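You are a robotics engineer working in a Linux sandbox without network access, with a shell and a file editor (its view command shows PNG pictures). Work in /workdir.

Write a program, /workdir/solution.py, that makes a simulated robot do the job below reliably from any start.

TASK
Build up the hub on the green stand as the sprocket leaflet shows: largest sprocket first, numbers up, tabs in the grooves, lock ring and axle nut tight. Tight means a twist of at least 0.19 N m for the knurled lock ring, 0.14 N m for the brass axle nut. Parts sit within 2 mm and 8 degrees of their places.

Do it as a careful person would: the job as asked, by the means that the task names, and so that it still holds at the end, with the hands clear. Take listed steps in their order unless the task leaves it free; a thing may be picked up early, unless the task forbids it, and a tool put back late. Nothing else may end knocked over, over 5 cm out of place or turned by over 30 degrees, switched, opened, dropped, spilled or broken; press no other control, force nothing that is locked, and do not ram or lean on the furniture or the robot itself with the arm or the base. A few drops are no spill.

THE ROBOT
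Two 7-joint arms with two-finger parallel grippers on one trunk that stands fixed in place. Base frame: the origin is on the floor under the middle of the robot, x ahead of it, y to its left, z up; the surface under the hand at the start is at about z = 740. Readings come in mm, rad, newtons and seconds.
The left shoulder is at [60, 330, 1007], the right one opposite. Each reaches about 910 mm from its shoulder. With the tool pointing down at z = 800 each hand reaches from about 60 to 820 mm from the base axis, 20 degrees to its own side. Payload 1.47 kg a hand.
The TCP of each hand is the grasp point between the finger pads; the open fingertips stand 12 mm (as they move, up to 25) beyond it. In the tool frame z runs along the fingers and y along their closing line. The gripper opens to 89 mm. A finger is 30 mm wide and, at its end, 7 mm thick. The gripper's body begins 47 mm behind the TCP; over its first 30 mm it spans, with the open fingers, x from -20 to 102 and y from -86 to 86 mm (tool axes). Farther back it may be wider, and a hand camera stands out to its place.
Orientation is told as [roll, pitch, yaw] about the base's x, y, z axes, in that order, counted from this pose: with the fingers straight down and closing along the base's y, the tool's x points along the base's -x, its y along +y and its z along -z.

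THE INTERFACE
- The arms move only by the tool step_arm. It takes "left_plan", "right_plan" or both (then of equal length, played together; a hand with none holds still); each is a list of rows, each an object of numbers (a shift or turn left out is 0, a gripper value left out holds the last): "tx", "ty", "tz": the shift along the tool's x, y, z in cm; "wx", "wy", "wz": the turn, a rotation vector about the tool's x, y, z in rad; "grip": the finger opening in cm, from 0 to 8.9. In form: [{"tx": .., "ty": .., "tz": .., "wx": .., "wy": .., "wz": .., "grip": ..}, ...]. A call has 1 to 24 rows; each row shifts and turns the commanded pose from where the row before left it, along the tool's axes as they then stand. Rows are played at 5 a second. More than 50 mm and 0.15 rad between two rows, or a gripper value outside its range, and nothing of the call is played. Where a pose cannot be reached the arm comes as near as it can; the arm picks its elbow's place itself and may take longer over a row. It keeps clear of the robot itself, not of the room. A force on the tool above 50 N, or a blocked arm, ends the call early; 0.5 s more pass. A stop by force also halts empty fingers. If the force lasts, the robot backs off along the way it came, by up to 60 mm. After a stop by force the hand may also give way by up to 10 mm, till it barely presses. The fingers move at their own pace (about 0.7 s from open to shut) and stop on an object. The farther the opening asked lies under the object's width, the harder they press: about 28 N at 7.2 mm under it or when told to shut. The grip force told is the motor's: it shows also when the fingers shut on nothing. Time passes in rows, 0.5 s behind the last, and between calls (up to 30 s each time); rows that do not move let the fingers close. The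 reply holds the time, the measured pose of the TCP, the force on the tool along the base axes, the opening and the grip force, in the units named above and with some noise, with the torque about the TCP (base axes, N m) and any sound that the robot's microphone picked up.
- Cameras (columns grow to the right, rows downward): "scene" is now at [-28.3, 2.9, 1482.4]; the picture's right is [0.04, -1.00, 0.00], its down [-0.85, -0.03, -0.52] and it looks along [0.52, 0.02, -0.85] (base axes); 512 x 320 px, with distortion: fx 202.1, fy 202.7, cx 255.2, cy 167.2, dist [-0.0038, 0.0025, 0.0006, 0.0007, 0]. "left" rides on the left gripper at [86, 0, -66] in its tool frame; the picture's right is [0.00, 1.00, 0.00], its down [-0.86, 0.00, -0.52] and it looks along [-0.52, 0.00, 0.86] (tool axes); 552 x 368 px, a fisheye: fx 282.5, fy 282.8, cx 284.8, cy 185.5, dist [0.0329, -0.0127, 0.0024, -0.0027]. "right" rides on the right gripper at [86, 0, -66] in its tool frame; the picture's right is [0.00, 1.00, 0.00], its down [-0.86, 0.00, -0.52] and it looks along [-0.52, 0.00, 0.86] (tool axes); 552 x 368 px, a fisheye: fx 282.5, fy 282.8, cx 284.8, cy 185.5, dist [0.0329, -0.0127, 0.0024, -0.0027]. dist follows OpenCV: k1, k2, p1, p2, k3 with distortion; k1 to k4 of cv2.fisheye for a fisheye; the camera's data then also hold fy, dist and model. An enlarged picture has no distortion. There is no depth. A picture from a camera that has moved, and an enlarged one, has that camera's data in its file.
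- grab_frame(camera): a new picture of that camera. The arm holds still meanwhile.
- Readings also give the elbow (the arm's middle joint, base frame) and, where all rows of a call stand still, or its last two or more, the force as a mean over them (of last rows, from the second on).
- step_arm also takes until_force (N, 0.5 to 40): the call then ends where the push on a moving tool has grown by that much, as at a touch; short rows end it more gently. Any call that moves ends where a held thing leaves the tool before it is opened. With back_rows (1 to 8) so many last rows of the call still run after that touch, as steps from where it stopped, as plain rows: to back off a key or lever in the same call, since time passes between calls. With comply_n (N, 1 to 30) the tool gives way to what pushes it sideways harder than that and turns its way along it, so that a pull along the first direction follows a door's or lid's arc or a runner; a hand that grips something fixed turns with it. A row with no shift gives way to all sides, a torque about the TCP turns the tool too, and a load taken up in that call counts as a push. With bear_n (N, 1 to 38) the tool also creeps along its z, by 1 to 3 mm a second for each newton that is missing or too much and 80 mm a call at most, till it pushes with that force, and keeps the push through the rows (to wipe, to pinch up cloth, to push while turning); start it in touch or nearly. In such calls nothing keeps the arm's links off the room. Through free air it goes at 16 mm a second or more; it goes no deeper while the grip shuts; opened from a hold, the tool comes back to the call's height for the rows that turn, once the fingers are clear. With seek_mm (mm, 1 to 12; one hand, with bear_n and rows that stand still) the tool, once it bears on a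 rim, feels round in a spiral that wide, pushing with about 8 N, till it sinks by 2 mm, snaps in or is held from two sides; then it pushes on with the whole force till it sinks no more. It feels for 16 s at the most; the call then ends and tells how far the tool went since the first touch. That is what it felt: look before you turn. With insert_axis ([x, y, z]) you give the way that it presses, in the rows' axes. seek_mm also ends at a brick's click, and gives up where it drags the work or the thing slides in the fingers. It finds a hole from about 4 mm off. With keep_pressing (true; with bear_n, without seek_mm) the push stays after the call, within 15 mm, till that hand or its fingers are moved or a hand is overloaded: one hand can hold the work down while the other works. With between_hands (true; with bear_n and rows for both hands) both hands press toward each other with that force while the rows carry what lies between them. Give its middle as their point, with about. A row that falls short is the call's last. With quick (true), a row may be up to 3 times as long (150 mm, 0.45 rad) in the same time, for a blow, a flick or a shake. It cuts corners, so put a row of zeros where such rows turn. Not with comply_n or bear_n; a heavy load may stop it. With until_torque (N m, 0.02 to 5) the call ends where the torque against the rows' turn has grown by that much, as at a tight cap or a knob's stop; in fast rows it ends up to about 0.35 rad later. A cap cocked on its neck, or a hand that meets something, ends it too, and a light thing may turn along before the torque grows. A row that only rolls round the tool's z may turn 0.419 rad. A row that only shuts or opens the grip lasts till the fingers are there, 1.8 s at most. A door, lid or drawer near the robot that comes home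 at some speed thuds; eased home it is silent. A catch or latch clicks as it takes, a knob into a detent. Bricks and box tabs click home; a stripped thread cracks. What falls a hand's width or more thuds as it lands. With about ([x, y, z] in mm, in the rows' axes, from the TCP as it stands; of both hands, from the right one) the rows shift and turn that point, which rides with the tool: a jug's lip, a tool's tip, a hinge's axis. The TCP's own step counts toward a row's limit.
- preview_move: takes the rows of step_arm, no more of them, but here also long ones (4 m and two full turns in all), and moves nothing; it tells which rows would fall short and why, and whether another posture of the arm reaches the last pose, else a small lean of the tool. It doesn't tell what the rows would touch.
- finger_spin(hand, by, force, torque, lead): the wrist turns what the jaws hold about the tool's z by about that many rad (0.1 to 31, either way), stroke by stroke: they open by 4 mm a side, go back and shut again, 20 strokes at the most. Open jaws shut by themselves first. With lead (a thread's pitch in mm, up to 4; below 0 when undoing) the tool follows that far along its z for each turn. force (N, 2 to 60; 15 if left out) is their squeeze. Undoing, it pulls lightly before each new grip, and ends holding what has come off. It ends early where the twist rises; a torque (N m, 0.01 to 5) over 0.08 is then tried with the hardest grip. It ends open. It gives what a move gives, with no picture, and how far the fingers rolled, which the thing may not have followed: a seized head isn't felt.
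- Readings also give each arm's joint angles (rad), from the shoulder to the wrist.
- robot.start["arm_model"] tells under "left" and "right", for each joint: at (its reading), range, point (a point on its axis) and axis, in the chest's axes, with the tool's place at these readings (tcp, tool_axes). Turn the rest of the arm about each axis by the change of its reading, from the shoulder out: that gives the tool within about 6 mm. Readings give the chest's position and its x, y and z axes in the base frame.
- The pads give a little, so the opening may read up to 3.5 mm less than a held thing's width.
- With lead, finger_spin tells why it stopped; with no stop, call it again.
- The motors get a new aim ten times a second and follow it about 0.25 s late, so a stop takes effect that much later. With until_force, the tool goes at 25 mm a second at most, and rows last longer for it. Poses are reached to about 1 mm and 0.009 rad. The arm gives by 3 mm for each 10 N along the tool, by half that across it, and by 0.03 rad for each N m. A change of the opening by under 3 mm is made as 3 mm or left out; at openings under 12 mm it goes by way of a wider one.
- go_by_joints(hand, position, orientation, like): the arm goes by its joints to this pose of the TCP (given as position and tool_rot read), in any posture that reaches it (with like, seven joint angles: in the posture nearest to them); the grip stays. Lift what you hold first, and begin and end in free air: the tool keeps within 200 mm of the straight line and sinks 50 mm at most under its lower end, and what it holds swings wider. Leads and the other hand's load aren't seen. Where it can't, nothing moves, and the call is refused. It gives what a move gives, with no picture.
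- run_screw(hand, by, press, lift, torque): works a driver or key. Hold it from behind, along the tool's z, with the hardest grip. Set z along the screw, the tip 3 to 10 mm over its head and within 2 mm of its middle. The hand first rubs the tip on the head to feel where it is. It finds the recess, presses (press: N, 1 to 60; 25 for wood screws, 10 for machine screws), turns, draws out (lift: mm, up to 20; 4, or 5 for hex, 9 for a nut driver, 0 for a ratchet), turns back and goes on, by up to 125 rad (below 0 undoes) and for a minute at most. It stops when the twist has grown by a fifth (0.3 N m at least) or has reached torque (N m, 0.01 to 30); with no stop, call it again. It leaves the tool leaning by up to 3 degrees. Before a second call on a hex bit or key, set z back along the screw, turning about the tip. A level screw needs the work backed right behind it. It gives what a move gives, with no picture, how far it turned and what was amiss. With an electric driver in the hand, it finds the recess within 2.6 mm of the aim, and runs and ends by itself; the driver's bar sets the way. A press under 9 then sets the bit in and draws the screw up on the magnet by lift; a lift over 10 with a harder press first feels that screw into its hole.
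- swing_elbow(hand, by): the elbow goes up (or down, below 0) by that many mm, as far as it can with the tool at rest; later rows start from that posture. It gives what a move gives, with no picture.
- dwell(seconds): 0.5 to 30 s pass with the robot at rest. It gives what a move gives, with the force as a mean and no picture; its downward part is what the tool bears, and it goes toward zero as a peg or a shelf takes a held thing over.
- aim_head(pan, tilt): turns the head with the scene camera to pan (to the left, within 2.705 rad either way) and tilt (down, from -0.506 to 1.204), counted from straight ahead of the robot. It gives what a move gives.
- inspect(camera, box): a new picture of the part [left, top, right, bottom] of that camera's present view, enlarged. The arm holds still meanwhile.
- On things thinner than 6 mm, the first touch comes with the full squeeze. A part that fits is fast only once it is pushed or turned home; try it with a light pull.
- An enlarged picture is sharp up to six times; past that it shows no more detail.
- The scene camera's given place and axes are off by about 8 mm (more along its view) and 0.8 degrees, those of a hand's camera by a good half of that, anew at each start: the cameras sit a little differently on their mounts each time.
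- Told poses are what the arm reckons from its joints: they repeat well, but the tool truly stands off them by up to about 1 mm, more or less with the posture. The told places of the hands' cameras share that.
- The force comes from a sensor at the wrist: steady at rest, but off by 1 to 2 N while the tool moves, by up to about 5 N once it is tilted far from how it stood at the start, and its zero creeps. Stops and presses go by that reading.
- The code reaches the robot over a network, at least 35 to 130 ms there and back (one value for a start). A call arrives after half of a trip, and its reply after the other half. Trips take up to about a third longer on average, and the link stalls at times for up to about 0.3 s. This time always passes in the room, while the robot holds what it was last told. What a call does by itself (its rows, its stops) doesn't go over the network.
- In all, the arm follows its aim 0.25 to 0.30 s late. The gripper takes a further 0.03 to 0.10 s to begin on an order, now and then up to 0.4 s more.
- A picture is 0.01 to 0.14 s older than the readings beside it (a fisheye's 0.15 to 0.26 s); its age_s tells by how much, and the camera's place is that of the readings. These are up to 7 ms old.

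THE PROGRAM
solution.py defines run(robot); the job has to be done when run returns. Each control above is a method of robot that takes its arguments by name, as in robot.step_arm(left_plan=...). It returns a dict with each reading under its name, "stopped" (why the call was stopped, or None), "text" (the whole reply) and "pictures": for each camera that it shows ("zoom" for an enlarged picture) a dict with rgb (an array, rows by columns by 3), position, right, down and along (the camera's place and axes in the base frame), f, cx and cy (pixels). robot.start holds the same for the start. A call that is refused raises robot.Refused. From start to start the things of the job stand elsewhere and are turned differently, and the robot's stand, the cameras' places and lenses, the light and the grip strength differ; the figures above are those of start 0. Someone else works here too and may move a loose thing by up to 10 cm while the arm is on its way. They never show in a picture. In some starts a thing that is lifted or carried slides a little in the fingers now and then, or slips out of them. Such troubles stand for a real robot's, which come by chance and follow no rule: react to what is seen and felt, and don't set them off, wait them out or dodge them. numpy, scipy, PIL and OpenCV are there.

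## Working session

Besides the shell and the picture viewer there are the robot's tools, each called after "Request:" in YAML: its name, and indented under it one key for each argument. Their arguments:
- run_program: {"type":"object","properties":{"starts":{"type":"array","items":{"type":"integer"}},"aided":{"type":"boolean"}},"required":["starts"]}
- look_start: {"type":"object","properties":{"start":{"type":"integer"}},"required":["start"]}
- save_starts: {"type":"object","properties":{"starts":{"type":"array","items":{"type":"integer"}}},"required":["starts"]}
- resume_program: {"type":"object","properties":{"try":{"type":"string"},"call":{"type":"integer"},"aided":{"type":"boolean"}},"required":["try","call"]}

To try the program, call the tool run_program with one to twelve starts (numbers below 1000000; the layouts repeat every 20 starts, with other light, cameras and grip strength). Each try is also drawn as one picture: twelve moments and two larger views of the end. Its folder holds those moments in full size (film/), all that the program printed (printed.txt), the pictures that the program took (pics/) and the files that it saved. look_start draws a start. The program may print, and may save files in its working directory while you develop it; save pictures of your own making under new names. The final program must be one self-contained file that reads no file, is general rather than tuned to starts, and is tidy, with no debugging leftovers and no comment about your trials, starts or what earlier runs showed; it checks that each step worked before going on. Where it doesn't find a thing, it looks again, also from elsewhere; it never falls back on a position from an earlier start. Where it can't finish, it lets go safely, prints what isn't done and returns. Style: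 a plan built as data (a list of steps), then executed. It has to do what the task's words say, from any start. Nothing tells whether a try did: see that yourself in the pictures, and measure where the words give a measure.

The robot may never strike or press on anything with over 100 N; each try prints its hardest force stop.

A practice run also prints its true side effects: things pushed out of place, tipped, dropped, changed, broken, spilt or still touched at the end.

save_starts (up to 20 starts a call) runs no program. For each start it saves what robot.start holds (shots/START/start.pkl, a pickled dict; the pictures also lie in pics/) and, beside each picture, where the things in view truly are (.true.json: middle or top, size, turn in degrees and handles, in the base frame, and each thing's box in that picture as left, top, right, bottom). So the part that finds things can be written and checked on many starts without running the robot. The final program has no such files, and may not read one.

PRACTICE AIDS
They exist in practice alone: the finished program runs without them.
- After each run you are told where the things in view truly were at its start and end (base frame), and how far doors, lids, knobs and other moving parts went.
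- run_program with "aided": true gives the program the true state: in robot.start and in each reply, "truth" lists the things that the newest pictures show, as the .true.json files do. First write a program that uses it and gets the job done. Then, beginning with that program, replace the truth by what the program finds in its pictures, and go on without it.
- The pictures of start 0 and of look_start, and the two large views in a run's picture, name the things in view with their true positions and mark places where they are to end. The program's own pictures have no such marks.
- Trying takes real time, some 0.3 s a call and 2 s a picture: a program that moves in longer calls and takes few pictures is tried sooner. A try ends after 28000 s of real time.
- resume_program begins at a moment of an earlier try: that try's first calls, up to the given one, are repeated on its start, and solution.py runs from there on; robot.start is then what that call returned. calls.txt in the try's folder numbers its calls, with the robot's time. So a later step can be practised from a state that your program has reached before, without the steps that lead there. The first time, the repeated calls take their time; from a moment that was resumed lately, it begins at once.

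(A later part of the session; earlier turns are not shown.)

```bash
cd /workdir; cat src/c_*.py src/d_*.py
```

```text
# ---------------------------------------------------------------- seeing

class View:
    """An undistorted picture with the pose of its camera. `hidden` marks pixels to ignore."""

    def __init__(self, picture, camera):
        self.rgb = np.asarray(picture["rgb"])
        self.f, self.centre = picture["f"], np.array([picture["cx"], picture["cy"]])
        self.camera = camera
        self.tone = np.sqrt(self.rgb.astype(np.float32) / 255 + 0.02)
        self.smooth = cv2.GaussianBlur(self.tone, (0, 0), 1.0)
        self.hidden = np.zeros(self.rgb.shape[:2], np.uint8)

    def pixels(self, points):
        q = self.camera.inv(points)
        return self.centre + self.f * q[..., :2] / np.maximum(q[..., 2:], 1.0)

    def hide(self, corners):
        hull = cv2.convexHull(np.round(self.pixels(corners)).astype(np.int32))
        cv2.fillConvexPoly(self.hidden, hull, 1)

    def shows(self, uv, margin=3):
        height, width = self.hidden.shape
        u, v = np.round(uv).astype(int)[..., 0], np.round(uv).astype(int)[..., 1]
        inside = (u >= margin) & (u < width - margin) & (v >= margin) & (v < height - margin)
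        return inside & (self.hidden[np.clip(v, 0, height - 1), np.clip(u, 0, width - 1)] == 0)

    def edges_near(self, uv, normal, reach):
        """For each pixel: the distance along its normal to the likeliest edge, how clear that
        edge is (0 to 1), and whether the picture grows lighter (+1) or darker (-1) there."""
        steps = np.arange(-reach - 1, reach + 1.01, 0.5)
        along = normal[:, ::-1] * [1, -1]
        line = uv[:, None] + steps[None, :, None] * normal[:, None]
        profile = sum(sample(self.smooth, line + k * along[:, None]) for k in (-1.5, 0, 1.5)) / 3
        slope = profile[:, 2:] - profile[:, :-2]
        rise = slope.sum(2)
        strength = np.linalg.norm(slope, axis=2)
        left, mid, right = strength[:, :-2], strength[:, 1:-1], strength[:, 2:]
        steps, clear = steps[2:-2], mid / (mid + 0.02)
        merit = clear * ((mid >= left) & (mid > right)) * np.exp(-0.5 * (steps / reach) ** 2)
        pick = np.arange(len(uv)), merit.argmax(1)
        bend = np.minimum((left + right - 2 * mid)[pick], -1e-6)
        offset = steps[pick[1]] + np.clip(0.25 * (left - right)[pick] / bend, -0.3, 0.3)
        return offset, clear[pick] * (merit[pick] > 0), np.sign(rise[:, 1:-1][pick])


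def sample(image, uv):
    uv = uv.astype(np.float32)
    return cv2.remap(image, uv[..., 0], uv[..., 1], cv2.INTER_LINEAR, borderMode=cv2.BORDER_REPLICATE)


class Map:
    """Views laid onto the xy plane of a pose, as a field of edge directions."""

    def __init__(self, views, plane, half, cell):
        self.plane, self.cell = plane, cell
        self.eye = plane.inv(views[0].camera.p)
        self.half = np.ceil(np.broadcast_to(half, 2) / cell).astype(int)
        x, y = np.meshgrid(*(np.arange(-n, n + 1) * cell for n in self.half))
        points = plane(np.stack([x, y, 0 * x], -1))
        self.rgb = np.zeros(x.shape + (3,), np.float32)
        self.field = np.zeros(x.shape + (2,), np.float32)
        for view in views:
            uv = view.pixels(points)
            seen = view.shows(uv)
            blur = 0.5 * cell * view.f / np.linalg.norm(view.camera.p - plane.p)
            tone = sample(cv2.GaussianBlur(view.tone, (0, 0), max(blur, 0.5)), uv)
            gx, gy = (cv2.Sobel(tone, cv2.CV_32F, i, 1 - i) / 8 for i in (1, 0))
            field = np.stack([(gx * gx - gy * gy).sum(2), 2 * (gx * gy).sum(2)], -1)
            field /= (gx * gx + gy * gy).sum(2, keepdims=True) + 0.018 ** 2
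            self.field[seen], self.rgb[seen] = field[seen], sample(view.rgb, uv)[seen]

    def match(self, shape):
        """How well the shape's edges lie on the map's, for each place of its origin. The shape
        is drawn as the camera would see it in the middle."""
        (points, tangents), eye = shape(self.eye), self.eye
        ends = [eye[:2] + (q - eye)[:, :2] * (eye[2] / (eye[2] - q[:, 2:])) for q in (points, points + 0.1 * tangents)]
        angle = 2 * np.arctan2(*(ends[1] - ends[0]).T[::-1])
        cells = np.round(ends[0] / self.cell).astype(int)
        size = np.abs(cells).max(initial=1)
        stamp = np.zeros((2 * size + 1, 2 * size + 1, 2), np.float32)
        np.add.at(stamp, tuple((cells + size).T[::-1]), -np.stack([np.cos(angle), np.sin(angle)], 1) / max(len(cells), 1))
        return sum(cv2.filter2D(self.field[..., k], -1, stamp[..., k], borderType=cv2.BORDER_CONSTANT) for k in (0, 1))

    def pose(self, column, row):
        return self.plane * Pose([*(np.array([column, row]) - self.half) * self.cell, 0])


def search(view, shape, guess, spread, variants=(Pose(),)):
    """The best place for the shape in the plane of `guess`, within `spread` mm, and the best of its variants."""
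    radius = np.linalg.norm(shape(guess.inv(view.camera.p))[0], axis=1).max(initial=1)
    chart = Map([view], guess, radius + spread, float(np.clip((radius + spread) / 110, 0.3, 0.7)))
    n = int(spread / chart.cell)
    low, best = chart.half[0] - n, (-1.0, guess)
    for variant in variants:
        scores = chart.match(posed(shape, variant))[low:low + 2 * n + 1, low:low + 2 * n + 1]
        _, score, _, (column, row) = cv2.minMaxLoc(scores)
        if score > best[0]:
            best = score, chart.pose(column + low, row + low) * variant
    return best[1]


def best_of(fits):
    return max(fits, key=lambda fit: fit[1])


def refine(pairs, pose, slack, reaches=(7, 5, 3, 2, 2)):
    """Fits the pose of a thing to (view, shape) pairs. `slack` is how far it may go along and
    about its own axes (mm, rad). Returns the pose and the share of its edges that are seen."""
    moved, glare, support = np.zeros(6), 0.0, 0.0
    stiffness = np.diag(np.append(1 / np.maximum(slack, 1e-6) ** 2, 4.0))
    for reach in reaches:
        rows, offsets, clears = [], [], []
        for view, shape in pairs:
            points, tangents = shape(pose.inv(view.camera.p))
            shown = view.shows(view.pixels(pose(points)), reach + 3)
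            points, tangents = points[shown], tangents[shown]
            if len(points) < 12:
                return pose, 0.0
            uv = view.pixels(pose(points))
            normal = (view.pixels(pose(points + 0.01 * tangents)) - uv)[:, ::-1] * [1, -1]
            normal /= np.linalg.norm(normal, axis=1, keepdims=True) + 1e-12
            offset, clear, rise = view.edges_near(uv, normal, reach)
            pull = np.stack([((view.pixels(pose(points + 0.01 * axis)) - uv) * normal).sum(1) * 100
                             for axis in np.eye(3)], 1)
            rows.append(np.column_stack([pull, np.cross(points, pull), rise]))
            offsets.append(offset), clears.append(clear)
        rows, offset, clear = np.vstack(rows), np.concatenate(offsets), np.concatenate(clears)
        step = np.append(np.zeros(6), glare)
        for width in reach * np.array([0.6, 0.4, 0.3, 0.25]):
            weight = clear ** 2 / (1 + ((offset - rows @ step) / width) ** 2) ** 2
            step = np.linalg.solve(rows.T * weight @ rows + stiffness,
                                   rows.T * weight @ offset - stiffness @ np.append(moved, 0))
        pose, moved, glare = pose * Pose(step[:3], turn(*step[3:6])), moved + step[:6], step[6]
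        support = float(np.mean(np.exp(-0.5 * (offset - rows @ step) ** 2) * (clear > 0.3)))
    return pose, support


def hand_view(picture, tool, mount, opening):
    """A hand camera's view, with the fingers masked."""
    view = View(picture, tool * mount)
    tip, y = fingertip(opening), opening / 2
    for side in (-1, 1):
        for xs, ys, zs in (((-15.5, 15.5), (y - 0.3, y + 7.3), (tip - 40, tip)),
                           ((-12, 13), (y + 1, y + 16), (tip - 42, tip - 10)),
                           ((-12, 14), (y - 3, y + 26), (-47, tip - 36))):
            view.hide(tool([(a, side * b, c) for a in xs for b in ys for c in zs]))
    return view


def fit_mount(picture, opening):
    """Where a hand's camera truly sits, from a picture of its own fingers, and how well that fits."""
    view, shape = View(picture, CAMERA_MOUNT), finger_shape(opening)
    facing = Pose([0, 0, fingertip(opening)], turn(y=0.75 * math.pi))
    best, jitter = (Pose(), 0.0), np.random.default_rng(0)
    for depth in range(-15, 16, 3):
        seen = search(view, posed(shape, facing.inv), facing * Pose([0, 0, depth]), 18)
        for k in range(5):
            nudge = Pose(jitter.normal(0, 0.3, 3), turn(*jitter.normal(0, 0.01, 3)))
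            start = (seen if k < 3 else best[0] * facing) * nudge * facing.inv
            fit = refine([(view, shape)], start, [10, 10, 10, 0.02, 0.02, 0.02], (6, 4, 3, 2, 2, 1.5))
            best = best_of([best, fit])
    return best[0].inv * CAMERA_MOUNT, best[1]


# ---------------------------------------------------------------- the robot

class Trouble(Exception):
    """A step did not go as it should."""


class Missing(Trouble):
    """A search has been in vain."""


class Link:
    """Calls the robot's controls and keeps the newest value of each reading."""

    def __init__(self, robot):
        self.robot, self.reply = robot, robot.start

    def __call__(self, control, **arguments):
        try:
            reply = getattr(self.robot, control)(**arguments)
        except self.robot.Refused as refusal:
            raise Trouble(f"{control} was refused: {refusal}")
        self.reply = {**self.reply, **reply}
        return reply


class Head:
    def __init__(self, link):
        self.link, self.whole = link, link.robot.start["pictures"]["scene"]

    @staticmethod
    def camera(picture):
        return Pose(picture["position"], np.column_stack([picture[k] for k in ("right", "down", "along")]))

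    def aim(self, pan, tilt):
        self.link("aim_head", pan=pan, tilt=tilt)
        self.whole = self.link("grab_frame", camera="scene")["pictures"]["scene"]

    def look(self, points=None):
        """An enlarged view of the points, or of all that the camera sees. None if they lie outside it."""
        size = np.array(self.whole["rgb"].shape[1::-1])
        low, high = np.zeros(2), size
        if points is not None:
            uv = View(self.whole, self.camera(self.whole)).pixels(points)
            low, high = np.clip(uv.min(0), 0, size), np.clip(uv.max(0), 0, size)
        if min(high - low) < 12:
            return None
        picture = self.link("inspect", camera="scene", box=[int(v) for v in (*low, *high)])["pictures"]["zoom"]
        return View(picture, self.camera(picture))


class Arm:
    def __init__(self, link, name):
        self.link, self.name, self.side = link, name, 1 if name == "left" else -1
        self.lens, self.model = link.robot.start["pictures"][name], link.robot.start["arm_model"][name]
        self.mount, self.aim, self.rests = CAMERA_MOUNT, self.pose, 1

    def reading(self, name):
        return np.array(self.link.reply[f"{self.name}_{name}"], float)

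    @property
    def pose(self):
        return Pose(self.reading("position"), Rotation.from_euler("xyz", self.reading("tool_rot")).as_matrix() @ TOOL_DOWN)

    @property
    def opening(self):
        return float(self.reading("grip_width"))

    def heading(self, tool):
        """The tool's yaw, counted so that the wrist never turns through its end stop."""
        middle = 2.4 * self.side
        return middle + wrap(math.atan2(-tool.R[0, 1], tool.R[1, 1]) - middle)

    def rows_through(self, goals, step, swing=0.14):
        """Rows along the straight ways from goal to goal, and the pose that they command. They are
        rounded as the robot rounds them, and each makes up for the rounding of the one before."""
        aim, rows = self.aim, []
        for goal in goals:
            start = aim
            spin = self.heading(goal) - self.heading(start)
            lean = rotvec((turn(z=spin) @ start.R).T @ goal.R)
            count = math.ceil(max(np.linalg.norm(goal.p - start.p) / step, (abs(spin) + np.linalg.norm(lean)) / swing, 0.5))
            for share in np.arange(1, count + 1) / count:
                row = aim.inv * Pose(start.p + share * (goal.p - start.p), turn(z=share * spin) @ start.R @ turn(*share * lean))
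                shift, twist = np.round(row.p, 1), np.round(rotvec(row.R), 3)
                rows.append(dict(zip(("tx", "ty", "tz", "wx", "wy", "wz"), map(float, [*shift / 10, *twist]))))
                aim = aim * Pose(shift, turn(*twist))
        return rows, aim

    def play(self, rows, **stops):
        """Plays the rows and returns why they were stopped, or None."""
        for first in range(0, len(rows), 24):
            stopped = self.link("step_arm", **{f"{self.name}_plan": rows[first:first + 24]}, **stops)["stopped"]
            if stopped:
                return stopped
        return None

    def move(self, *goals, step=45.0, opening=None):
        """Goes through free air, from goal to goal, and comes to rest. The poses reached scatter
        about the commanded ones, so their running mean keeps `aim` true."""
        rows, self.aim = self.rows_through(goals, step)
        if opening is not None:
            rows[0]["grip"] = round(opening / 10, 2)
        stopped = self.play(rows + [{}, {}])
        miss = self.aim.inv * self.pose
        if stopped or np.linalg.norm(miss.p) > 5 or np.linalg.norm(rotvec(miss.R)) > 0.04:
            self.aim, self.rests = self.pose, 1
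            raise Trouble(f"the {self.name} arm did not get there: {stopped or 'out of reach'}")
        self.rests = min(self.rests + 1, 4)
        self.aim = self.aim * Pose(miss.p / self.rests, turn(*rotvec(miss.R) / self.rests))

    def feel(self, goal, force, step=2.0):
        """Goes towards the goal and tells whether a touch stopped it."""
        start = self.aim
        rows, self.aim = self.rows_through([goal], step)
        if not self.play(rows, until_force=force):
            return False
        way = self.aim.p - start.p
        self.aim, self.rests = Pose(start.p + way * ((self.pose.p - start.p) @ way) / (way @ way), self.aim.R), 1
        return True

    def grip(self, opening):
        self.play([{"grip": round(opening / 10, 2)}, {}, {}])
        return self.opening

    def spin(self, turns, **limit):
        """Turns what the fingers hold along a thread of 1 mm pitch, or back. Returns the turns that
        were made and why they ended early, or None."""
        start, made, stopped = self.pose.p[2], 0.0, None
        for _ in range(6):
            left = (abs(turns) - made) * 2 * math.pi
            if stopped or left < 0.5:
                break
            if made:
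                self.move(self.aim.at_height(start - math.copysign(made, turns)))
            reply = self.link("finger_spin", hand=self.name, by=math.copysign(min(left, 31), turns),
                              lead=math.copysign(1, turns), **limit)
            made, stopped = made + abs(reply["fingers rolled"]) / (2 * math.pi), reply["stopped"]
            note("spun", made, self.pose.p[2] - start, self.opening, stopped)
            self.unwind()
        return made, stopped

    def unwind(self):
        """Rolls the wrist back to the middle of its range."""
        roll = self.side * self.reading("joint angles")[6]
        count = math.ceil(abs(roll) / 0.4 + 1e-9)
        self.play([{"wz": round(roll / count, 3)}] * count + [{}, {}])
        self.aim = self.pose

    def posture_for(self, goal):
        """Joint angles for the goal with the elbow up, and how far they leave the tool from it."""
        bearing = self.side * -math.atan2(goal.p[1] - self.model["point"][0][1], goal.p[0] - self.model["point"][0][0])
        angles = np.array([bearing + 0.3, 0, -0.3, 1.9, 0, 1.2, wrap(bearing + self.side * self.heading(goal) - math.pi)])
        chest = Pose(self.link.reply["chest position"], np.transpose(self.link.reply["chest axes"]))
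        for _ in range(30):
            frame, joints = chest, []
            for angle, at, point, axis in zip(angles, self.model["at"], self.model["point"], self.model["axis"]):
                joints.append((frame(point), frame.R @ axis))
                frame = frame * Pose(point, turn(*np.multiply(axis, angle - at))) * Pose(np.negative(point))
            tool = frame * Pose(self.model["tcp"], np.transpose(self.model["tool_axes"]))
            slopes = np.array([[*np.cross(axis, tool.p - point), *300 * axis] for point, axis in joints]).T
            slopes[:, 2] = 0
            miss = np.append(goal.p - tool.p, 300 * rotvec(goal.R @ tool.R.T))
            change = slopes.T @ np.linalg.solve(slopes @ slopes.T + 100 * np.eye(6), miss)
            angles += change * min(1.0, 0.3 / (np.abs(change).max() + 1e-9))
        return angles, np.linalg.norm(miss)

    def reaches(self, goal):
        """Whether the arm gets to the goal in its working posture, away from the wrist's end stops."""
        angles, miss = self.posture_for(goal)
        low, high = np.transpose(self.model["range"])
        return miss < 1 and 0.6 < angles[3] < high[3] - 0.015 and all(((low + 0.25 < angles) & (angles < high - 0.25))[4:])

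    def follows(self, *goals):
        """Whether the robot's own preview finds the way through the goals in reach."""
        reply = self.link("preview_move", **{f"{self.name}_plan": self.rows_through(goals, 200, 0.8)[0]})
        return "fall short" not in reply["text"]

    @property
    def parking(self):
        return Pose([280, 480 * self.side, 1020], tool_axes(self.side * 1.571))

    def unfold(self):
        """Goes to the parking place by the joints, into the posture that it works in."""
        self.link("go_by_joints", hand=self.name, position=self.parking.p.tolist(),
                  orientation=[0.0, 0.0, self.side * 1.571], like=self.posture_for(self.parking)[0].tolist())
        self.aim = self.parking

    def picture(self, point, radius):
        """An enlarged picture of what lies within `radius` of the point."""
        x, y, z = (self.pose * self.mount).inv(point)
        height, width = self.lens["rgb"].shape[:2]
        scale = self.lens["f"] * math.atan2(math.hypot(x, y), z) / (math.hypot(x, y) + 1e-9)
        half = float(np.clip(self.lens["f"] * radius / math.hypot(x, y, z), 46, height / 2))
        u = np.clip(self.lens["cx"] + scale * x, half, width - half)
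        v = np.clip(self.lens["cy"] + scale * y, half, height - half)
        box = [int(round(edge)) for edge in (u - half, v - half, u + half, v + half)]
        return self.link("inspect", camera=self.name, box=box)["pictures"]["zoom"]

    def look(self, point, radius):
        picture = self.picture(point, radius)
        return hand_view(picture, self.pose, self.mount, self.opening)

    def calibrate(self):
        """Finds the camera's true place on the hand from pictures of the fingers."""
        fits = []
        for opening in (30, 60, 89):
            self.grip(opening)
            picture = self.picture(self.pose([0, 0, fingertip(opening) - 8]), 24 + 0.55 * opening)
            fits.append(fit_mount(picture, self.opening))
        good = [mount for mount, support in fits if support > 0.75]
        if not good:
            raise Trouble(f"the {self.name} camera does not show its fingers clearly")
        self.mount = mean_pose(good)
```

```bash
cd /workdir; cat src/e_*.py src/f_*.py
```

```text
# ---------------------------------------------------------------- the parts and how to hold them

TABLE, BOARD, STAND_TOP = -134.3, -125.3, -111.0        # heights in the hub's frame
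BOARD_LOW, BOARD_HIGH = np.array([-172, -381]), np.array([159, 381])


@dataclass(frozen=True)
class Grasp:
    tool: Pose      # in the part's frame
    width: float
    lean: float     # the tool's pitch, where it is free to choose; the hand comes in along it

    @property
    def opening(self):
        return min(89.0, self.width + 6)


def upright_grasp(yaw, width, depth, offset=(0, 0)):
    """Fingers straight down, their tips `depth` under the part's top."""
    axes = tool_axes(yaw)
    return Grasp(Pose(-axes @ [*offset, fingertip(width) - depth], axes), width, 0.0)


def corner_grasp(yaw, pitch, width, depth, inset=0.0, lean=0.0):
    """Fingers leaning, their lowest corners `depth` under the part's top."""
    axes = tool_axes(yaw, pitch)
    corner = turn(z=yaw) @ [inset, 0, -depth]
    return Grasp(Pose(corner - axes @ [-15, 0, fingertip(width)], axes), width, lean)


def rim_grasps(radius, directions, depth):
    """Grasps across a rim, in the directions in which it is narrowest and lies flat on the pads."""
    half = math.pi / directions
    return [upright_grasp(yaw, 2 * radius * math.cos(half), depth) for yaw in spins(directions, math.pi / 2 + half)]


def sprocket_grasps(teeth):
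    if teeth > 21:      # wider than the jaws: by the middle, through two windows
        return [corner_grasp(yaw, math.pi / 4, 47.0, 7) for yaw in spins(6)]
    return rim_grasps(pitch_radius(teeth) + 2.25, 12 if teeth >= 19 else 18, 5.5 if teeth > 12 else 4.2)


def tumbled_grasps(pose):
    """Grasps from straight above for the sleeve where it leans or lies on its side."""
    middle, fall = pose([0, 0, -6.5]), math.atan2(pose.R[1, 2], pose.R[0, 2])
    tools = [Pose(middle - axes @ [offset, 0, fingertip(18) - 5], axes)
             for axes in (tool_axes(fall), tool_axes(fall + math.pi)) for offset in (0, -10, 10)]
    return [Grasp(pose.inv * tool, 18, 0.0) for tool in tools]


@dataclass(frozen=True, eq=False)
class Kind:
    name: str
    shape: Callable
    radius: float
    bore: float
    height: float
    perch: float                # its top over the board while it sits on its peg
    grasps: list
    corners: int = 0            # how often its outline repeats; 0 if it is round
    keyed: bool = False         # it has tabs
    face: tuple = (0, 0)        # the radii between which its colour is judged
    tint: Callable = None       # of (redder, yellower) than its surroundings: 0 to 1
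    tilts: tuple = (0.15, 0.3)  # how far it may lean where it has been dropped

    @property
    def tops(self):
        """The heights of its top on its peg, on the board and on the table, in the hub's frame."""
        return BOARD + self.perch, BOARD + self.height, TABLE + self.height


def ramp(value, none, full):
    return np.clip((value - none) / (full - none), 0, 1)


GUARD = Kind("spoke guard", guard_shape(), 61.5, 17.5, 2, 14, corners=6,
             grasps=[corner_grasp(yaw, math.pi / 4, 55.6, 7) for yaw in spins(6, math.pi / 6)])
SPROCKETS = [Kind(f"{teeth}-tooth sprocket", sprocket_shape(teeth), pitch_radius(teeth) + 2.25, 15.6, 2, 14,
                  sprocket_grasps(teeth), corners=teeth, keyed=True) for teeth in (28, 24, 21, 19, 17, 15, 13, 12)]
SPACER = Kind("spacer ring", ring_shape(21.0, 17.5, 2.3), 21, 17.5, 2.85, 12.9, rim_grasps(21, 18, 3.7),
              face=(18, 20.5), tint=lambda redder, yellower: ramp(redder, 0.1, 0.3))
LOCK_RING = Kind("lock ring", ring_shape(20.87, 14.72, 8.6), 21, 14.7, 9, 17, rim_grasps(21, 12, 6),
                 face=(15.5, 20), tint=lambda redder, yellower: ramp(yellower, 0, -0.15))
SLEEVE = Kind("sleeve", sleeve_shape(), 9, 5.2, 13, 18,
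              [upright_grasp(yaw, 18, 8.5, (offset, 0)) for offset in (0, -10, 10) for yaw in spins(24)]
              + [corner_grasp(yaw, pitch, 18, 10.5, 4, pitch) for pitch in (0.25, 0.45) for yaw in spins(24)],
              face=(5.8, 8.2), tint=lambda redder, yellower: ramp(yellower, 0.02, -0.12), tilts=(0.3, 0.55, 0.8, math.pi / 2))
NUT = Kind("axle nut", nut_shape(), 9.7, 5, 9, 17, [upright_grasp(yaw, 16.8, 6) for yaw in spins(6, math.pi / 2)], corners=6,
           face=(5.8, 8.0), tint=lambda redder, yellower: ramp(yellower, 0.02, 0.15))


@dataclass(frozen=True)
class Step:
    kind: Kind
    mouth: float        # the height on the hub at which its bore has to find the shaft
    seat: float         # the height of its underside when it is home
    torque: float = 0   # N m, for the parts that are screwed on

    @property
    def top(self):
        return self.seat + self.kind.height


def build_plan():
    """The leaflet's steps."""
    stack = [GUARD, SPROCKETS[0]]
    for sprocket in SPROCKETS[1:]:
        stack += [SPACER, sprocket]
    plan, height = [], SHOULDER
    for kind in stack:
        plan.append(Step(kind, BODY_TOP, height))
        height += kind.height
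    return plan + [Step(LOCK_RING, THREAD_TOP, height, torque=0.28),
                   Step(SLEEVE, AXLE_TOP, THREAD_TOP),
                   Step(NUT, AXLE_TOP, THREAD_TOP + SLEEVE.height, torque=0.2)]


# ---------------------------------------------------------------- room for the hand

def block(xs, ys, zs):
    return np.stack(np.meshgrid(*[np.linspace(a, b, 2 + int(abs(b - a) / 9)) for a, b in (xs, ys, zs)]), -1).reshape(-1, 3)


def hand_points(opening):
    """Points that fill the hand, in the tool frame."""
    y, tip = opening / 2, fingertip(opening)
    knuckle = np.array([0, 55 + 0.37 * opening, -36 - 0.38 * opening])
    link = np.linspace([0, y + 16, tip - 42], knuckle, 7)
    finger = np.vstack([block((-15, 15), (y, y + 7), (tip - 40, tip)), block((-10, 10), (y + 7, y + 14), (tip - 42, tip - 10)),
                        link + [7, 0, 0], link - [7, 0, 0], block((-7, 7), (knuckle[1],) * 2, (knuckle[2] - 20, knuckle[2]))])
    body = [block((-21 - 0.16 * back, 31 + 0.07 * back), (-53, 53), (-47 - back,) * 2) for back in range(0, 161, 16)]
    return np.vstack([finger, finger * [1, -1, 1], *body,
                      block((-59, -34), (-18, 18), (-124, -83)), block((82, 114), (-15, 15), (-102, -66))])


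def clearance(points, columns):
    """The least distance from the points to upright columns (x, y, radius, low, high)."""
    x, y, radius, low, high = np.reshape(columns, (-1, 5)).T[:, :, None]
    beside = np.hypot(points[:, 0] - x, points[:, 1] - y) - radius
    beyond = np.maximum(low - points[:, 2], points[:, 2] - high)
    outside, inside = np.hypot(np.maximum(beside, 0), np.maximum(beyond, 0)), np.minimum(np.maximum(beside, beyond), 0)
    return float((outside + inside).min(initial=np.inf))


# ---------------------------------------------------------------- finding the parts

@dataclass(eq=False)
class Sighting:
    kind: Kind
    pose: Pose
    score: float
    view: View = None   # the hand's close view, if the pose comes from one

    def near(self, other, distance):
        return math.dist(self.pose.p[:2], other.pose.p[:2]) < distance


def find_stand(view):
    """The middle of the green stand's top, or None."""
    chart = Map([view], level([500, 0, 762]), (330, 520), 2.0)
    red, green, blue = np.log(cv2.GaussianBlur(chart.rgb, (0, 0), 1.0) + 12).transpose(2, 0, 1)
    mask = ((green - red > 0.15) & (green - blue > 0.08)).astype(np.uint8)
    best, stand = 45.0, None
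    for contour in cv2.findContours(cv2.morphologyEx(mask, cv2.MORPH_CLOSE, np.ones((5, 5))), cv2.RETR_EXTERNAL, cv2.CHAIN_APPROX_NONE)[0]:
        centre, size, _ = cv2.minAreaRect(contour)
        miss = np.abs(np.multiply(size, chart.cell) - 113).sum()
        if miss < best:
            best, stand = miss, chart.pose(*centre).p
    return stand


def find_hub(view, shape, guess, reach, rises):
    """The hub's pose within reach of the guess, and how well it fits."""
    fits = []
    for rise in rises:
        pose = guess + rise * UP
        for spread, count in ((reach, 6), (15, 6), (5, 24)):
            pose = search(view, shape, level(pose.p), spread, yawed(spins(count, period=2 * math.pi / 3)))
        fits.append(refine([(view, shape)], pose, [4, 4, 4 if len(rises) > 1 else 0, 0, 0, 0.05]))
    pose, support = best_of(fits)
    return level(pose.p, wrap(pose.yaw, 2 * math.pi / 3)), support


def ring_mean(chart, image, inner, outer):
    n = int(outer / chart.cell) + 1
    radius = np.hypot(*np.meshgrid(*[np.arange(-n, n + 1) * chart.cell] * 2))
    ring = ((radius >= inner) & (radius <= outer)).astype(np.float32)
    return cv2.filter2D(image, -1, ring / ring.sum())


def tinge(chart, kind):
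    """For each place in the map, how well its colour suits the part: from 0.4 to 1."""
    tone = np.log(chart.rgb + 12)
    if not kind.tint:
        return np.ones(tone.shape[:2])
    colour = ring_mean(chart, tone, *kind.face) - ring_mean(chart, tone, kind.face[1] + 5, kind.face[1] + 10)
    red, green, blue = colour.transpose(2, 0, 1)
    return 0.4 + 0.6 * kind.tint(red - green, red - blue)


def stances(kind, tilt, count):
    """The ways in which the part may lean by this much, each in `count` turns that tell its outline apart."""
    middle = Pose([0, 0, -kind.height / 2])
    falls = spins(1 if tilt == 0 else 16 if tilt < 1 else 36)
    turns = yawed(spins(count * (2 if kind is GUARD else 1), period=2 * math.pi / kind.corners) if kind.corners else [0.0])
    return [middle * Pose(R=turn(tilt * math.cos(fall), tilt * math.sin(fall))) * middle.inv * spin
            for fall in falls for spin in turns]


def spot_parts(chart, kinds, lost=None):
    """Places in the map that may hold the parts; the lost one may also lean. Parts on top of each
    other are allowed for, but a small part counts less inside a clearly seen large one."""
    free, sightings = np.ones(chart.rgb.shape[:2], np.float32), []
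    for kind in sorted(dict.fromkeys(kinds), key=lambda k: (-k.radius, k is LOCK_RING)):
        outline = kind.shape(1e4 * UP)
        shapes = [(stance.yaw, posed(lambda eye: outline, stance)) for stance in stances(kind, 0, 6)]
        if kind is lost:
            shapes += [(stance.yaw, posed(kind.shape, stance)) for tilt in kind.tilts for stance in stances(kind, tilt, 6)]
        scores, yaws = np.zeros_like(free), np.zeros_like(free)
        for yaw, shape in shapes:
            match = chart.match(shape)
            yaws[match > scores], scores = yaw, np.maximum(scores, match)
        scores *= (0.6 + 0.4 * free) * tinge(chart, kind)
        for rank in range(kinds.count(kind) + 3):
            _, score, _, (column, row) = cv2.minMaxLoc(scores)
            cv2.circle(scores, (column, row), int(kind.radius / chart.cell), 0, -1)
            if score > 0.22:
                sightings.append(Sighting(kind, level(chart.pose(column, row).p, chart.plane.yaw + yaws[row, column]), score))
            if score > 0.35 and rank < kinds.count(kind):
                cv2.circle(free, (column, row), int(kind.radius / chart.cell), 0, -1)
    return sightings


def along_sight(view, pose, rise):
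    """The pose, moved along the line of sight till it is so much higher."""
    ray = pose.p - view.camera.p
    return pose + ray * rise / ray[2]


def leeway(kind, shift, rise, tilt):
    return [shift, shift, rise, tilt, tilt, 0.05 * bool(kind.corners)]


def fit_part(view, kind, guess, spread, tilt=0.0, shape=None):
    """The pose of a part that lies near the guess and leans by about this much, and how well it fits."""
    shape = shape or kind.shape
    pose = search(view, shape, guess, spread, stances(kind, tilt, 10))
    if kind.keyed:
        pose = search(view, shape, pose, 1.5, yawed(spins(kind.corners)))
    pose, support = refine([(view, shape)], pose, leeway(kind, 3, 2, 0.15 if tilt else 0.02))
    if kind is SPACER:      # a plain ring also fits the sprockets' bores
        chart = Map([view], pose, 32, 0.5)
        support *= min(1.0, 1.5 * tinge(chart, kind)[tuple(chart.half)])
    return pose, support
```

```bash
cd /workdir; sed -n 1,330p src/g_job.py
```

```text
# ---------------------------------------------------------------- the job

HOVER, CLOSE = 65.0, 25.0   # how far back from a grasp the hand takes its two looks
ATTEMPTS = 6
GENTLE, CREEP = 1.2, 0.4    # N and mm a row: a touch that does not swing a thin part in the fingers


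def likeliest_axis(pecks):
    """Where to try next after pecks (x, y, height) that landed on a shaft's rim. Its axis is near
    where it was seen, not just where they were and, if the rim is bevelled, nearer to the deeper ones."""
    spots = np.mgrid[-2.5:2.55:0.1, -2.5:2.55:0.1].reshape(2, -1).T
    apart = np.linalg.norm(spots[:, None] - pecks[:, :2], axis=2)
    cost = 5 * np.log(1 + (spots ** 2).sum(1) / 1.2) - 2 * np.log(1 - 0.8 * np.exp(-(apart / 0.35) ** 2)).sum(1)
    out, up = (values - values.mean(-1, keepdims=True) for values in (np.minimum(apart, 2), pecks[:, 2]))
    bevel = np.clip(out @ up / ((out ** 2).sum(1) + 0.1), 0, 1)
    cost += ((up - bevel[:, None] * out) ** 2).sum(1) / 0.35 ** 2
    return spots[cost.argmin()]


def natural_heading(tool):
    """The heading at which a hand that leans like this has the most reach to spare."""
    return math.pi / 2 - 0.3 * tool.R[2, 0]


@dataclass
class Hold:
    arm: Arm
    kind: Kind
    grasp: Grasp
    part: Pose      # in the tool frame
    origin: Pose    # where the part was taken from
    yaw: float = 0  # the part's turn on the hub


class Job:
    def __init__(self, robot, plan):
        self.link, self.plan, self.done = Link(robot), plan, 0
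        self.head = Head(self.link)
        self.arms = [Arm(self.link, "left"), Arm(self.link, "right")]
        self.hub, self.hubs = None, {}      # as last seen, and as each arm reckons it
        self.bench, self.head_error = None, np.zeros(3)
        self.sightings, self.pegs = [], []
        self.working, self.hold, self.tightened = self.arms[0], None, None

    # ---- getting about

    def safe_height(self, tool):
        """The tool's height at which the hand, and what it holds, pass over the axle."""
        return self.hub.p[2] + AXLE_TOP + 20 - (hand_points(18) @ tool.R[2]).min()

    def travel(self, arm, goal, opening=None):
        """Up, across and down to the goal, with the other arm out of the way."""
        if self.working is not arm:
            self.park()
        self.working = arm
        way = [goal.at_height(max(goal.p[2], arm.aim.p[2])), goal]
        if np.linalg.norm((goal.p - arm.aim.p)[:2]) > 30 or np.linalg.norm(rotvec(goal.R @ arm.aim.R.T)) > 0.3:
            height = max(self.safe_height(arm.aim), self.safe_height(goal))
            way = [pose.at_height(max(height, pose.p[2])) for pose in (arm.aim, goal)] + [goal]
        arm.move(*way, step=30 if self.hold else 45, opening=opening)

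    def park(self):
        self.travel(self.working, self.working.parking)

    # ---- the hub

    def locate_stand(self):
        for aim in (None, (0.0, 1.0), (0.5, 0.95), (-0.5, 0.95), (0.0, 0.7)):
            if aim:
                self.head.aim(*aim)
            stand = find_stand(self.head.look())
            if stand is not None:
                return stand
        raise Trouble("the green stand is not to be seen")

    def measure_hub(self, arm):
        """Measures the hub as this arm reckons places, from another side if need be."""
        shape = hub_shape()
        for heading in (1.57, 2.4, 3.14):
            axes, pose = tool_axes(arm.side * heading), self.hub
            if not self.hubs:
                self.travel(arm, Pose(pose.p + 110 * UP, axes))
                pose, support = find_hub(arm.look(pose([0, 0, -15]), 80), shape, pose, 45, range(-15, 16, 5))
                if support < 0.5:
                    continue
            self.travel(arm, Pose(pose.p + 70 * UP, axes))
            view = arm.look(pose([0, 0, -10]), 45)
            pose, support = refine([(view, shape)], search(view, shape, pose, 4), [3, 3, 3, 0, 0, 0.05])
            if support > 0.5:
                self.hub = self.hubs[arm] = pose
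                return
        raise Trouble("the hub is not seen clearly")

    def prepare(self):
        for arm in self.arms:
            arm.unfold()
        stand = self.locate_stand()
        self.hub = self.bench = level(stand - STAND_TOP * UP)
        tiles = self.head_tiles()
        for arm in self.arms:
            self.travel(arm, Pose(self.hub.p + [-60, arm.side * 60, 130], tool_axes(arm.side * math.pi / 2)))
            arm.calibrate()
            self.measure_hub(arm)
        self.bench, self.head_error = self.hub, (stand - self.hub.p) * [1, 1, 0]
        self.survey(tiles)

    def stack(self, count):
        """The first parts of the plan in their places, as tubes in the hub's frame."""
        return [(0, step.kind.radius, step.seat, step.top) for step in self.plan[:count]]

    def bulk(self, count):
        """The stand and the hub with so many parts on, as tubes in the hub's frame."""
        return [(0, 60, BOARD, STAND_TOP), (0, 29, STAND_TOP, SHOULDER)] + HUB_COLUMNS + self.stack(count)

    # ---- finding parts

    def head_tiles(self):
        corners = [[(x + i * 260, y + j * 350, BOARD) for i in (0, 1) for j in (0, 1)] for x in (-250, -10) for y in (-500, -170, 160)]
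        views = [self.head.look(self.bench(tile) + self.head_error) for tile in corners]
        return [view for view in views if view]

    def view_of(self, place, radius):
        """A view from straight above a place on the board, in a list that is empty if no hand gets there."""
        for arm in sorted(self.arms, key=lambda arm: -arm.side * place[1]):
            for heading in (1.57, 2.4, 3.14, 0.8):
                axes = tool_axes(arm.side * heading, 0.25)
                tool = Pose(place - axes @ CAMERA_MOUNT.p, axes).at_height(self.hub.p[2] + 85)
                if arm.reaches(tool):
                    self.travel(arm, tool, opening=89)
                    return [arm.look(np.append(place[:2], self.hub.p[2] + BOARD), radius)]
        return []

    def spot(self, views, middle, height, half, cell, lost=None):
        """Sightings of the parts that are still to be fitted, at this height round the middle."""
        if not views:
            return []
        for view in views:
            for _, radius, low, high in self.bulk(self.done)[1:]:
                view.hide(self.hub(np.vstack([arc(radius, z, spacing=4)[0] for z in (low, high)])))
        chart = Map(views, level([*middle[:2], self.hub.p[2] + height]), half, cell)
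        sightings = spot_parts(chart, [step.kind for step in self.plan[self.done:]], lost)
        for sighting in sightings:
            if self.bench.inv(sighting.pose.p)[0] > BOARD_HIGH[0] + 6:
                sighting.score *= 0.6
        return sightings

    def survey(self, tiles=None):
        """Looks for all parts with the head, and with a hand where the hub hides the board from it.
        The clearest sightings come first, and like parts from left to right."""
        if not tiles:
            self.park()
            tiles = self.head_tiles()
        for view in tiles:
            view.camera = view.camera + -self.head_error
        behind = self.hub.p * (1 + 105 / np.linalg.norm(self.hub.p[:2]))
        self.sightings = (self.spot(tiles, self.bench.p, BOARD + 13, (240, 490), 0.7)
                          + self.spot(self.view_of(behind, 110), behind, BOARD + 13, 110, 0.5))
        self.sightings.sort(key=lambda s: (-min(s.score, 0.6), -s.pose.p[1]) if s.kind is SPACER else (-s.score, 0))

    def look_round(self, kind, places):
        """Looks from above for a lost part round these places, and puts what is new there first."""
        known, seen = [s for s in self.sighted(kind) if s.score > 0.6], []
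        for place in places:
            views = self.view_of(place, 140)
            for top in kind.tops:
                seen += [s for s in self.spot(views, place, top, 140 + kind.radius / 2, 0.6, kind) if s.kind is kind]
        for sighting in sorted(seen, key=lambda s: s.score):
            if not any(sighting.near(other, 8) for other in known):
                self.forget(sighting)
                self.sightings.insert(0, sighting)
        note("round", kind.name, *[f'{s.score:.2f}{s.pose.p.round()}' for s in self.sighted(kind)[:5]])

    def sighted(self, kind):
        return [sighting for sighting in self.sightings if sighting.kind is kind]

    def forget(self, sighting):
        self.sightings = [s for s in self.sightings if s.kind is not sighting.kind or not s.near(sighting, 15)]

    def first_look(self, sighting):
        """The close sighting of a part that stands on its peg, lies flat or leans; None if it is not there."""
        kind, guess = sighting.kind, level(sighting.pose.p)
        choice = self.choose_grasp(kind, sighting.pose, self.done)
        if not choice:
            return None
        arm, grasp, _ = choice
        self.travel(arm, self.way_in(sighting.pose * grasp.tool, grasp, HOVER), opening=min(89, grasp.opening + 20))
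        view = arm.look(guess.p, kind.radius + 22)
        guesses = [along_sight(view, guess, self.hub.p[2] + top - guess.p[2]) for top in kind.tops]
        fits = [fit_part(view, kind, start, 20) for start in guesses]
        if best_of(fits)[1] < 0.65:
            fits += [fit_part(view, kind, start, 20, tilt) for tilt in kind.tilts for start in guesses[::2]]
        pose, support = best_of(fits)
        note("look", kind.name, pose.p, pose.yaw, pose.tilt, support)
        return Sighting(kind, pose, support, view) if support > 0.57 else None

    def find(self, kind):
        """A close sighting of the part. Where it is not as it was seen, the search grows ever wider."""
        last = [sighting.pose.p for sighting in self.sighted(kind)[:1]]
        everywhere = [self.bench([x, y, BOARD]) for y in range(400, -401, -200) for x in (-150, 60)]
        searches = [(lambda: None, 2), (lambda: self.look_round(kind, last), 2),
                    (self.survey, 3), (lambda: self.look_round(kind, everywhere), 5)]
        duds = []
        for look, tries in searches:
            look()
            for sighting in [s for s in self.sighted(kind) if not any(s.near(dud, 8) for dud in duds)][:tries]:
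                self.forget(sighting)
                found = sighting if sighting.view else self.first_look(sighting)
                if found:
                    return found
                duds.append(sighting)
        raise Missing(f"the {kind.name} is nowhere to be seen within reach")

    # ---- choosing a grasp

    def loose_things(self):
        """The parts still on the board and the empty pegs, as columns."""
        return self.pegs + [(*s.pose.p[:2], s.kind.radius, 0, s.pose.p[2]) for s in self.sightings if s.score > 0.45]

    def hub_clearance(self, points, built):
        x, y, z = self.hub.p
        return clearance(points, [(x, y, radius, z + low, z + high) for _, radius, low, high in self.bulk(built)])

    def room(self, points, spare, built):
        """How far the points keep from the hub with so many parts on, from the loose things but the
        one at `spare`, and from the leaflet and clutter that slope up behind the board."""
        others = [column for column in self.loose_things() if math.dist(column[:2], spare[:2]) > column[2]]
        ahead, _, up = self.bench.inv(points).T
        return min(self.hub_clearance(points, built), clearance(points, others),
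                   (0.7 * (BOARD_HIGH[0] + up - BOARD - ahead)).min())

    def ground_clearance(self, points):
        """How far the points keep from the board and the table."""
        points = self.bench.inv(points)
        beside = np.maximum(BOARD_LOW - points[:, :2], points[:, :2] - BOARD_HIGH).max(1)
        return min(np.maximum(beside, points[:, 2] - BOARD).min(), points[:, 2].min() - TABLE)

    @staticmethod
    def way_in(tool, grasp, distance):
        return tool + distance * (-tool.R[:, 2] if grasp.lean else UP)

    def swept(self, tool, grasp):
        """Points that the hand passes on its way to the grasp."""
        way = [self.way_in(tool, grasp, distance) for distance in np.linspace(0, HOVER, 6)]
        hand = hand_points(grasp.opening)
        return np.vstack([pose(hand) for pose in way + [way[-1] + rise * UP for rise in (20, 40, 60)]])

    def choose_grasp(self, kind, pose, built, stay=1):
        """The arm and grasp that leave the most room and are the most natural, and that room; or None."""
        options = []
        for grasp in tumbled_grasps(pose) if kind is SLEEVE and pose.tilt > 0.2 else kind.grasps:
            tool = pose * grasp.tool
            swept, sight = self.swept(tool, grasp), np.linspace(tool(CAMERA_MOUNT.p), pose.p + 25 * UP, 15)
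            if self.hub_clearance(swept, built) < -3:
                continue
            room = min(self.room(np.vstack([swept, sight]), pose.p, built), 12)
            ground = min(self.ground_clearance(tool(hand_points(grasp.opening))), 2)
            for arm in self.arms:
                cost = 2 * abs(arm.side * arm.heading(tool) - natural_heading(tool)) + 0.03 * max(0.0, -arm.side * pose.p[1])
                cost += 8 * grasp.lean + 0.3 * abs(grasp.tool.inv.p[0]) + stay * (arm is not self.working)
                options.append((room + 6 * ground - cost, arm, grasp, room))
        for _, arm, grasp, room in sorted(options, key=lambda option: -option[0]):
            way = [self.way_in(pose * grasp.tool, grasp, distance) for distance in (150, 0)]
            if all(map(arm.reaches, way)) and (arm.posture_for(way[1])[0][3] < 3.05 or arm.follows(*way)):
                return arm, grasp, room
        return None

    # ---- picking

    @staticmethod
    def second_look(sighting, near):
        """The part's pose from both looks, which together tell its height."""
        kind, pose, far = sighting.kind, sighting.pose, sighting.view
        pairs, tilt = [(far, kind.shape), (near, kind.shape)], 0.1 if pose.tilt > 0.06 else 0.01
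        pose, _ = best_of(refine(pairs, along_sight(far, pose, rise), leeway(kind, 3, 2, tilt)) for rise in range(-9, 10, 3))
        pose, support = refine(pairs[1:], pose, leeway(kind, 1, 0.01, 0.002))
        note("again", pose.p, pose.yaw, pose.tilt, _, support)
        if support < 0.35:
            raise Trouble(f"the {kind.name} is no longer where it was")
        return pose if pose.tilt > 0.06 else level(pose.p, pose.yaw)

    def pick(self, sighting):
        """Picks up a part that has been seen from close by."""
        kind, pose = sighting.kind, sighting.pose
        choice = self.choose_grasp(kind, pose, self.done, stay=10)
        if not choice:
            raise Trouble(f"the {kind.name} is out of reach")
        arm, grasp, _ = choice
        note("grasp", arm.name, arm.heading(pose * grasp.tool), grasp.lean, grasp.tool.inv.p, _)
        self.travel(arm, self.way_in(pose * grasp.tool, grasp, HOVER), opening=grasp.opening)
        arm.move(self.way_in(pose * grasp.tool, grasp, CLOSE))
        pose = self.second_look(sighting, arm.look(pose.p, kind.radius + 9))
        arm.move(self.way_in(pose * grasp.tool, grasp, 14))
        if arm.feel(pose * grasp.tool, 3):
            arm.move(arm.aim.at_height(arm.pose.p[2] + 0.4 + fingertip(grasp.width) - fingertip(grasp.opening)))
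        if abs(arm.grip(grasp.width - 8) - grasp.width + 0.5) > 2.5:
            raise Trouble(f"the fingers did not close on the {kind.name} as they should")
        self.hold = Hold(arm, kind, grasp, arm.pose.inv * pose, pose)
        if abs(pose.p[2] - self.hub.p[2] - kind.tops[0]) < 3:
            self.pegs.append((*pose.p[:2], min(kind.radius, 24), 0, pose.p[2]))
        if self.feel(arm.aim + 10 * UP, 12):
            raise Trouble(f"the {kind.name} does not come free")
        arm.move(self.way_in(arm.aim, grasp, HOVER - 10))

    def gripping(self):
        return abs(self.hold.arm.opening - self.hold.grasp.width) < 4

    def feel(self, goal, force, step=2.0):
        """A guarded move with a part in the fingers."""
        touched = self.hold.arm.feel(goal, force, step)
        if not self.gripping():
            raise Trouble(f"the {self.hold.kind.name} slipped out")
        return touched

    def let_go(self):
        arm, grasp = self.hold.arm, self.hold.grasp
        self.hold = None
        arm.grip(grasp.opening)
        arm.move(arm.aim + 45 * UP, step=20)

    # ---- setting aside

    def free_spot(self):
        """The tool's pose that has the held part, as it is turned now, on a free piece of the board."""
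        hold, arm, things = self.hold, self.hold.arm, self.loose_things()
        lying = arm.aim * hold.part
        foot = lying([0, 0, -hold.kind.height]) - hold.kind.radius * math.sin(lying.tilt) * UP
        spots = [self.bench([x, y, BOARD]) for x in np.arange(BOARD_LOW[0] + 35, BOARD_HIGH[0] - 60, 15)
                 for y in range(-300, 301, 15) if 180 < math.hypot(x, y) < 300]
```

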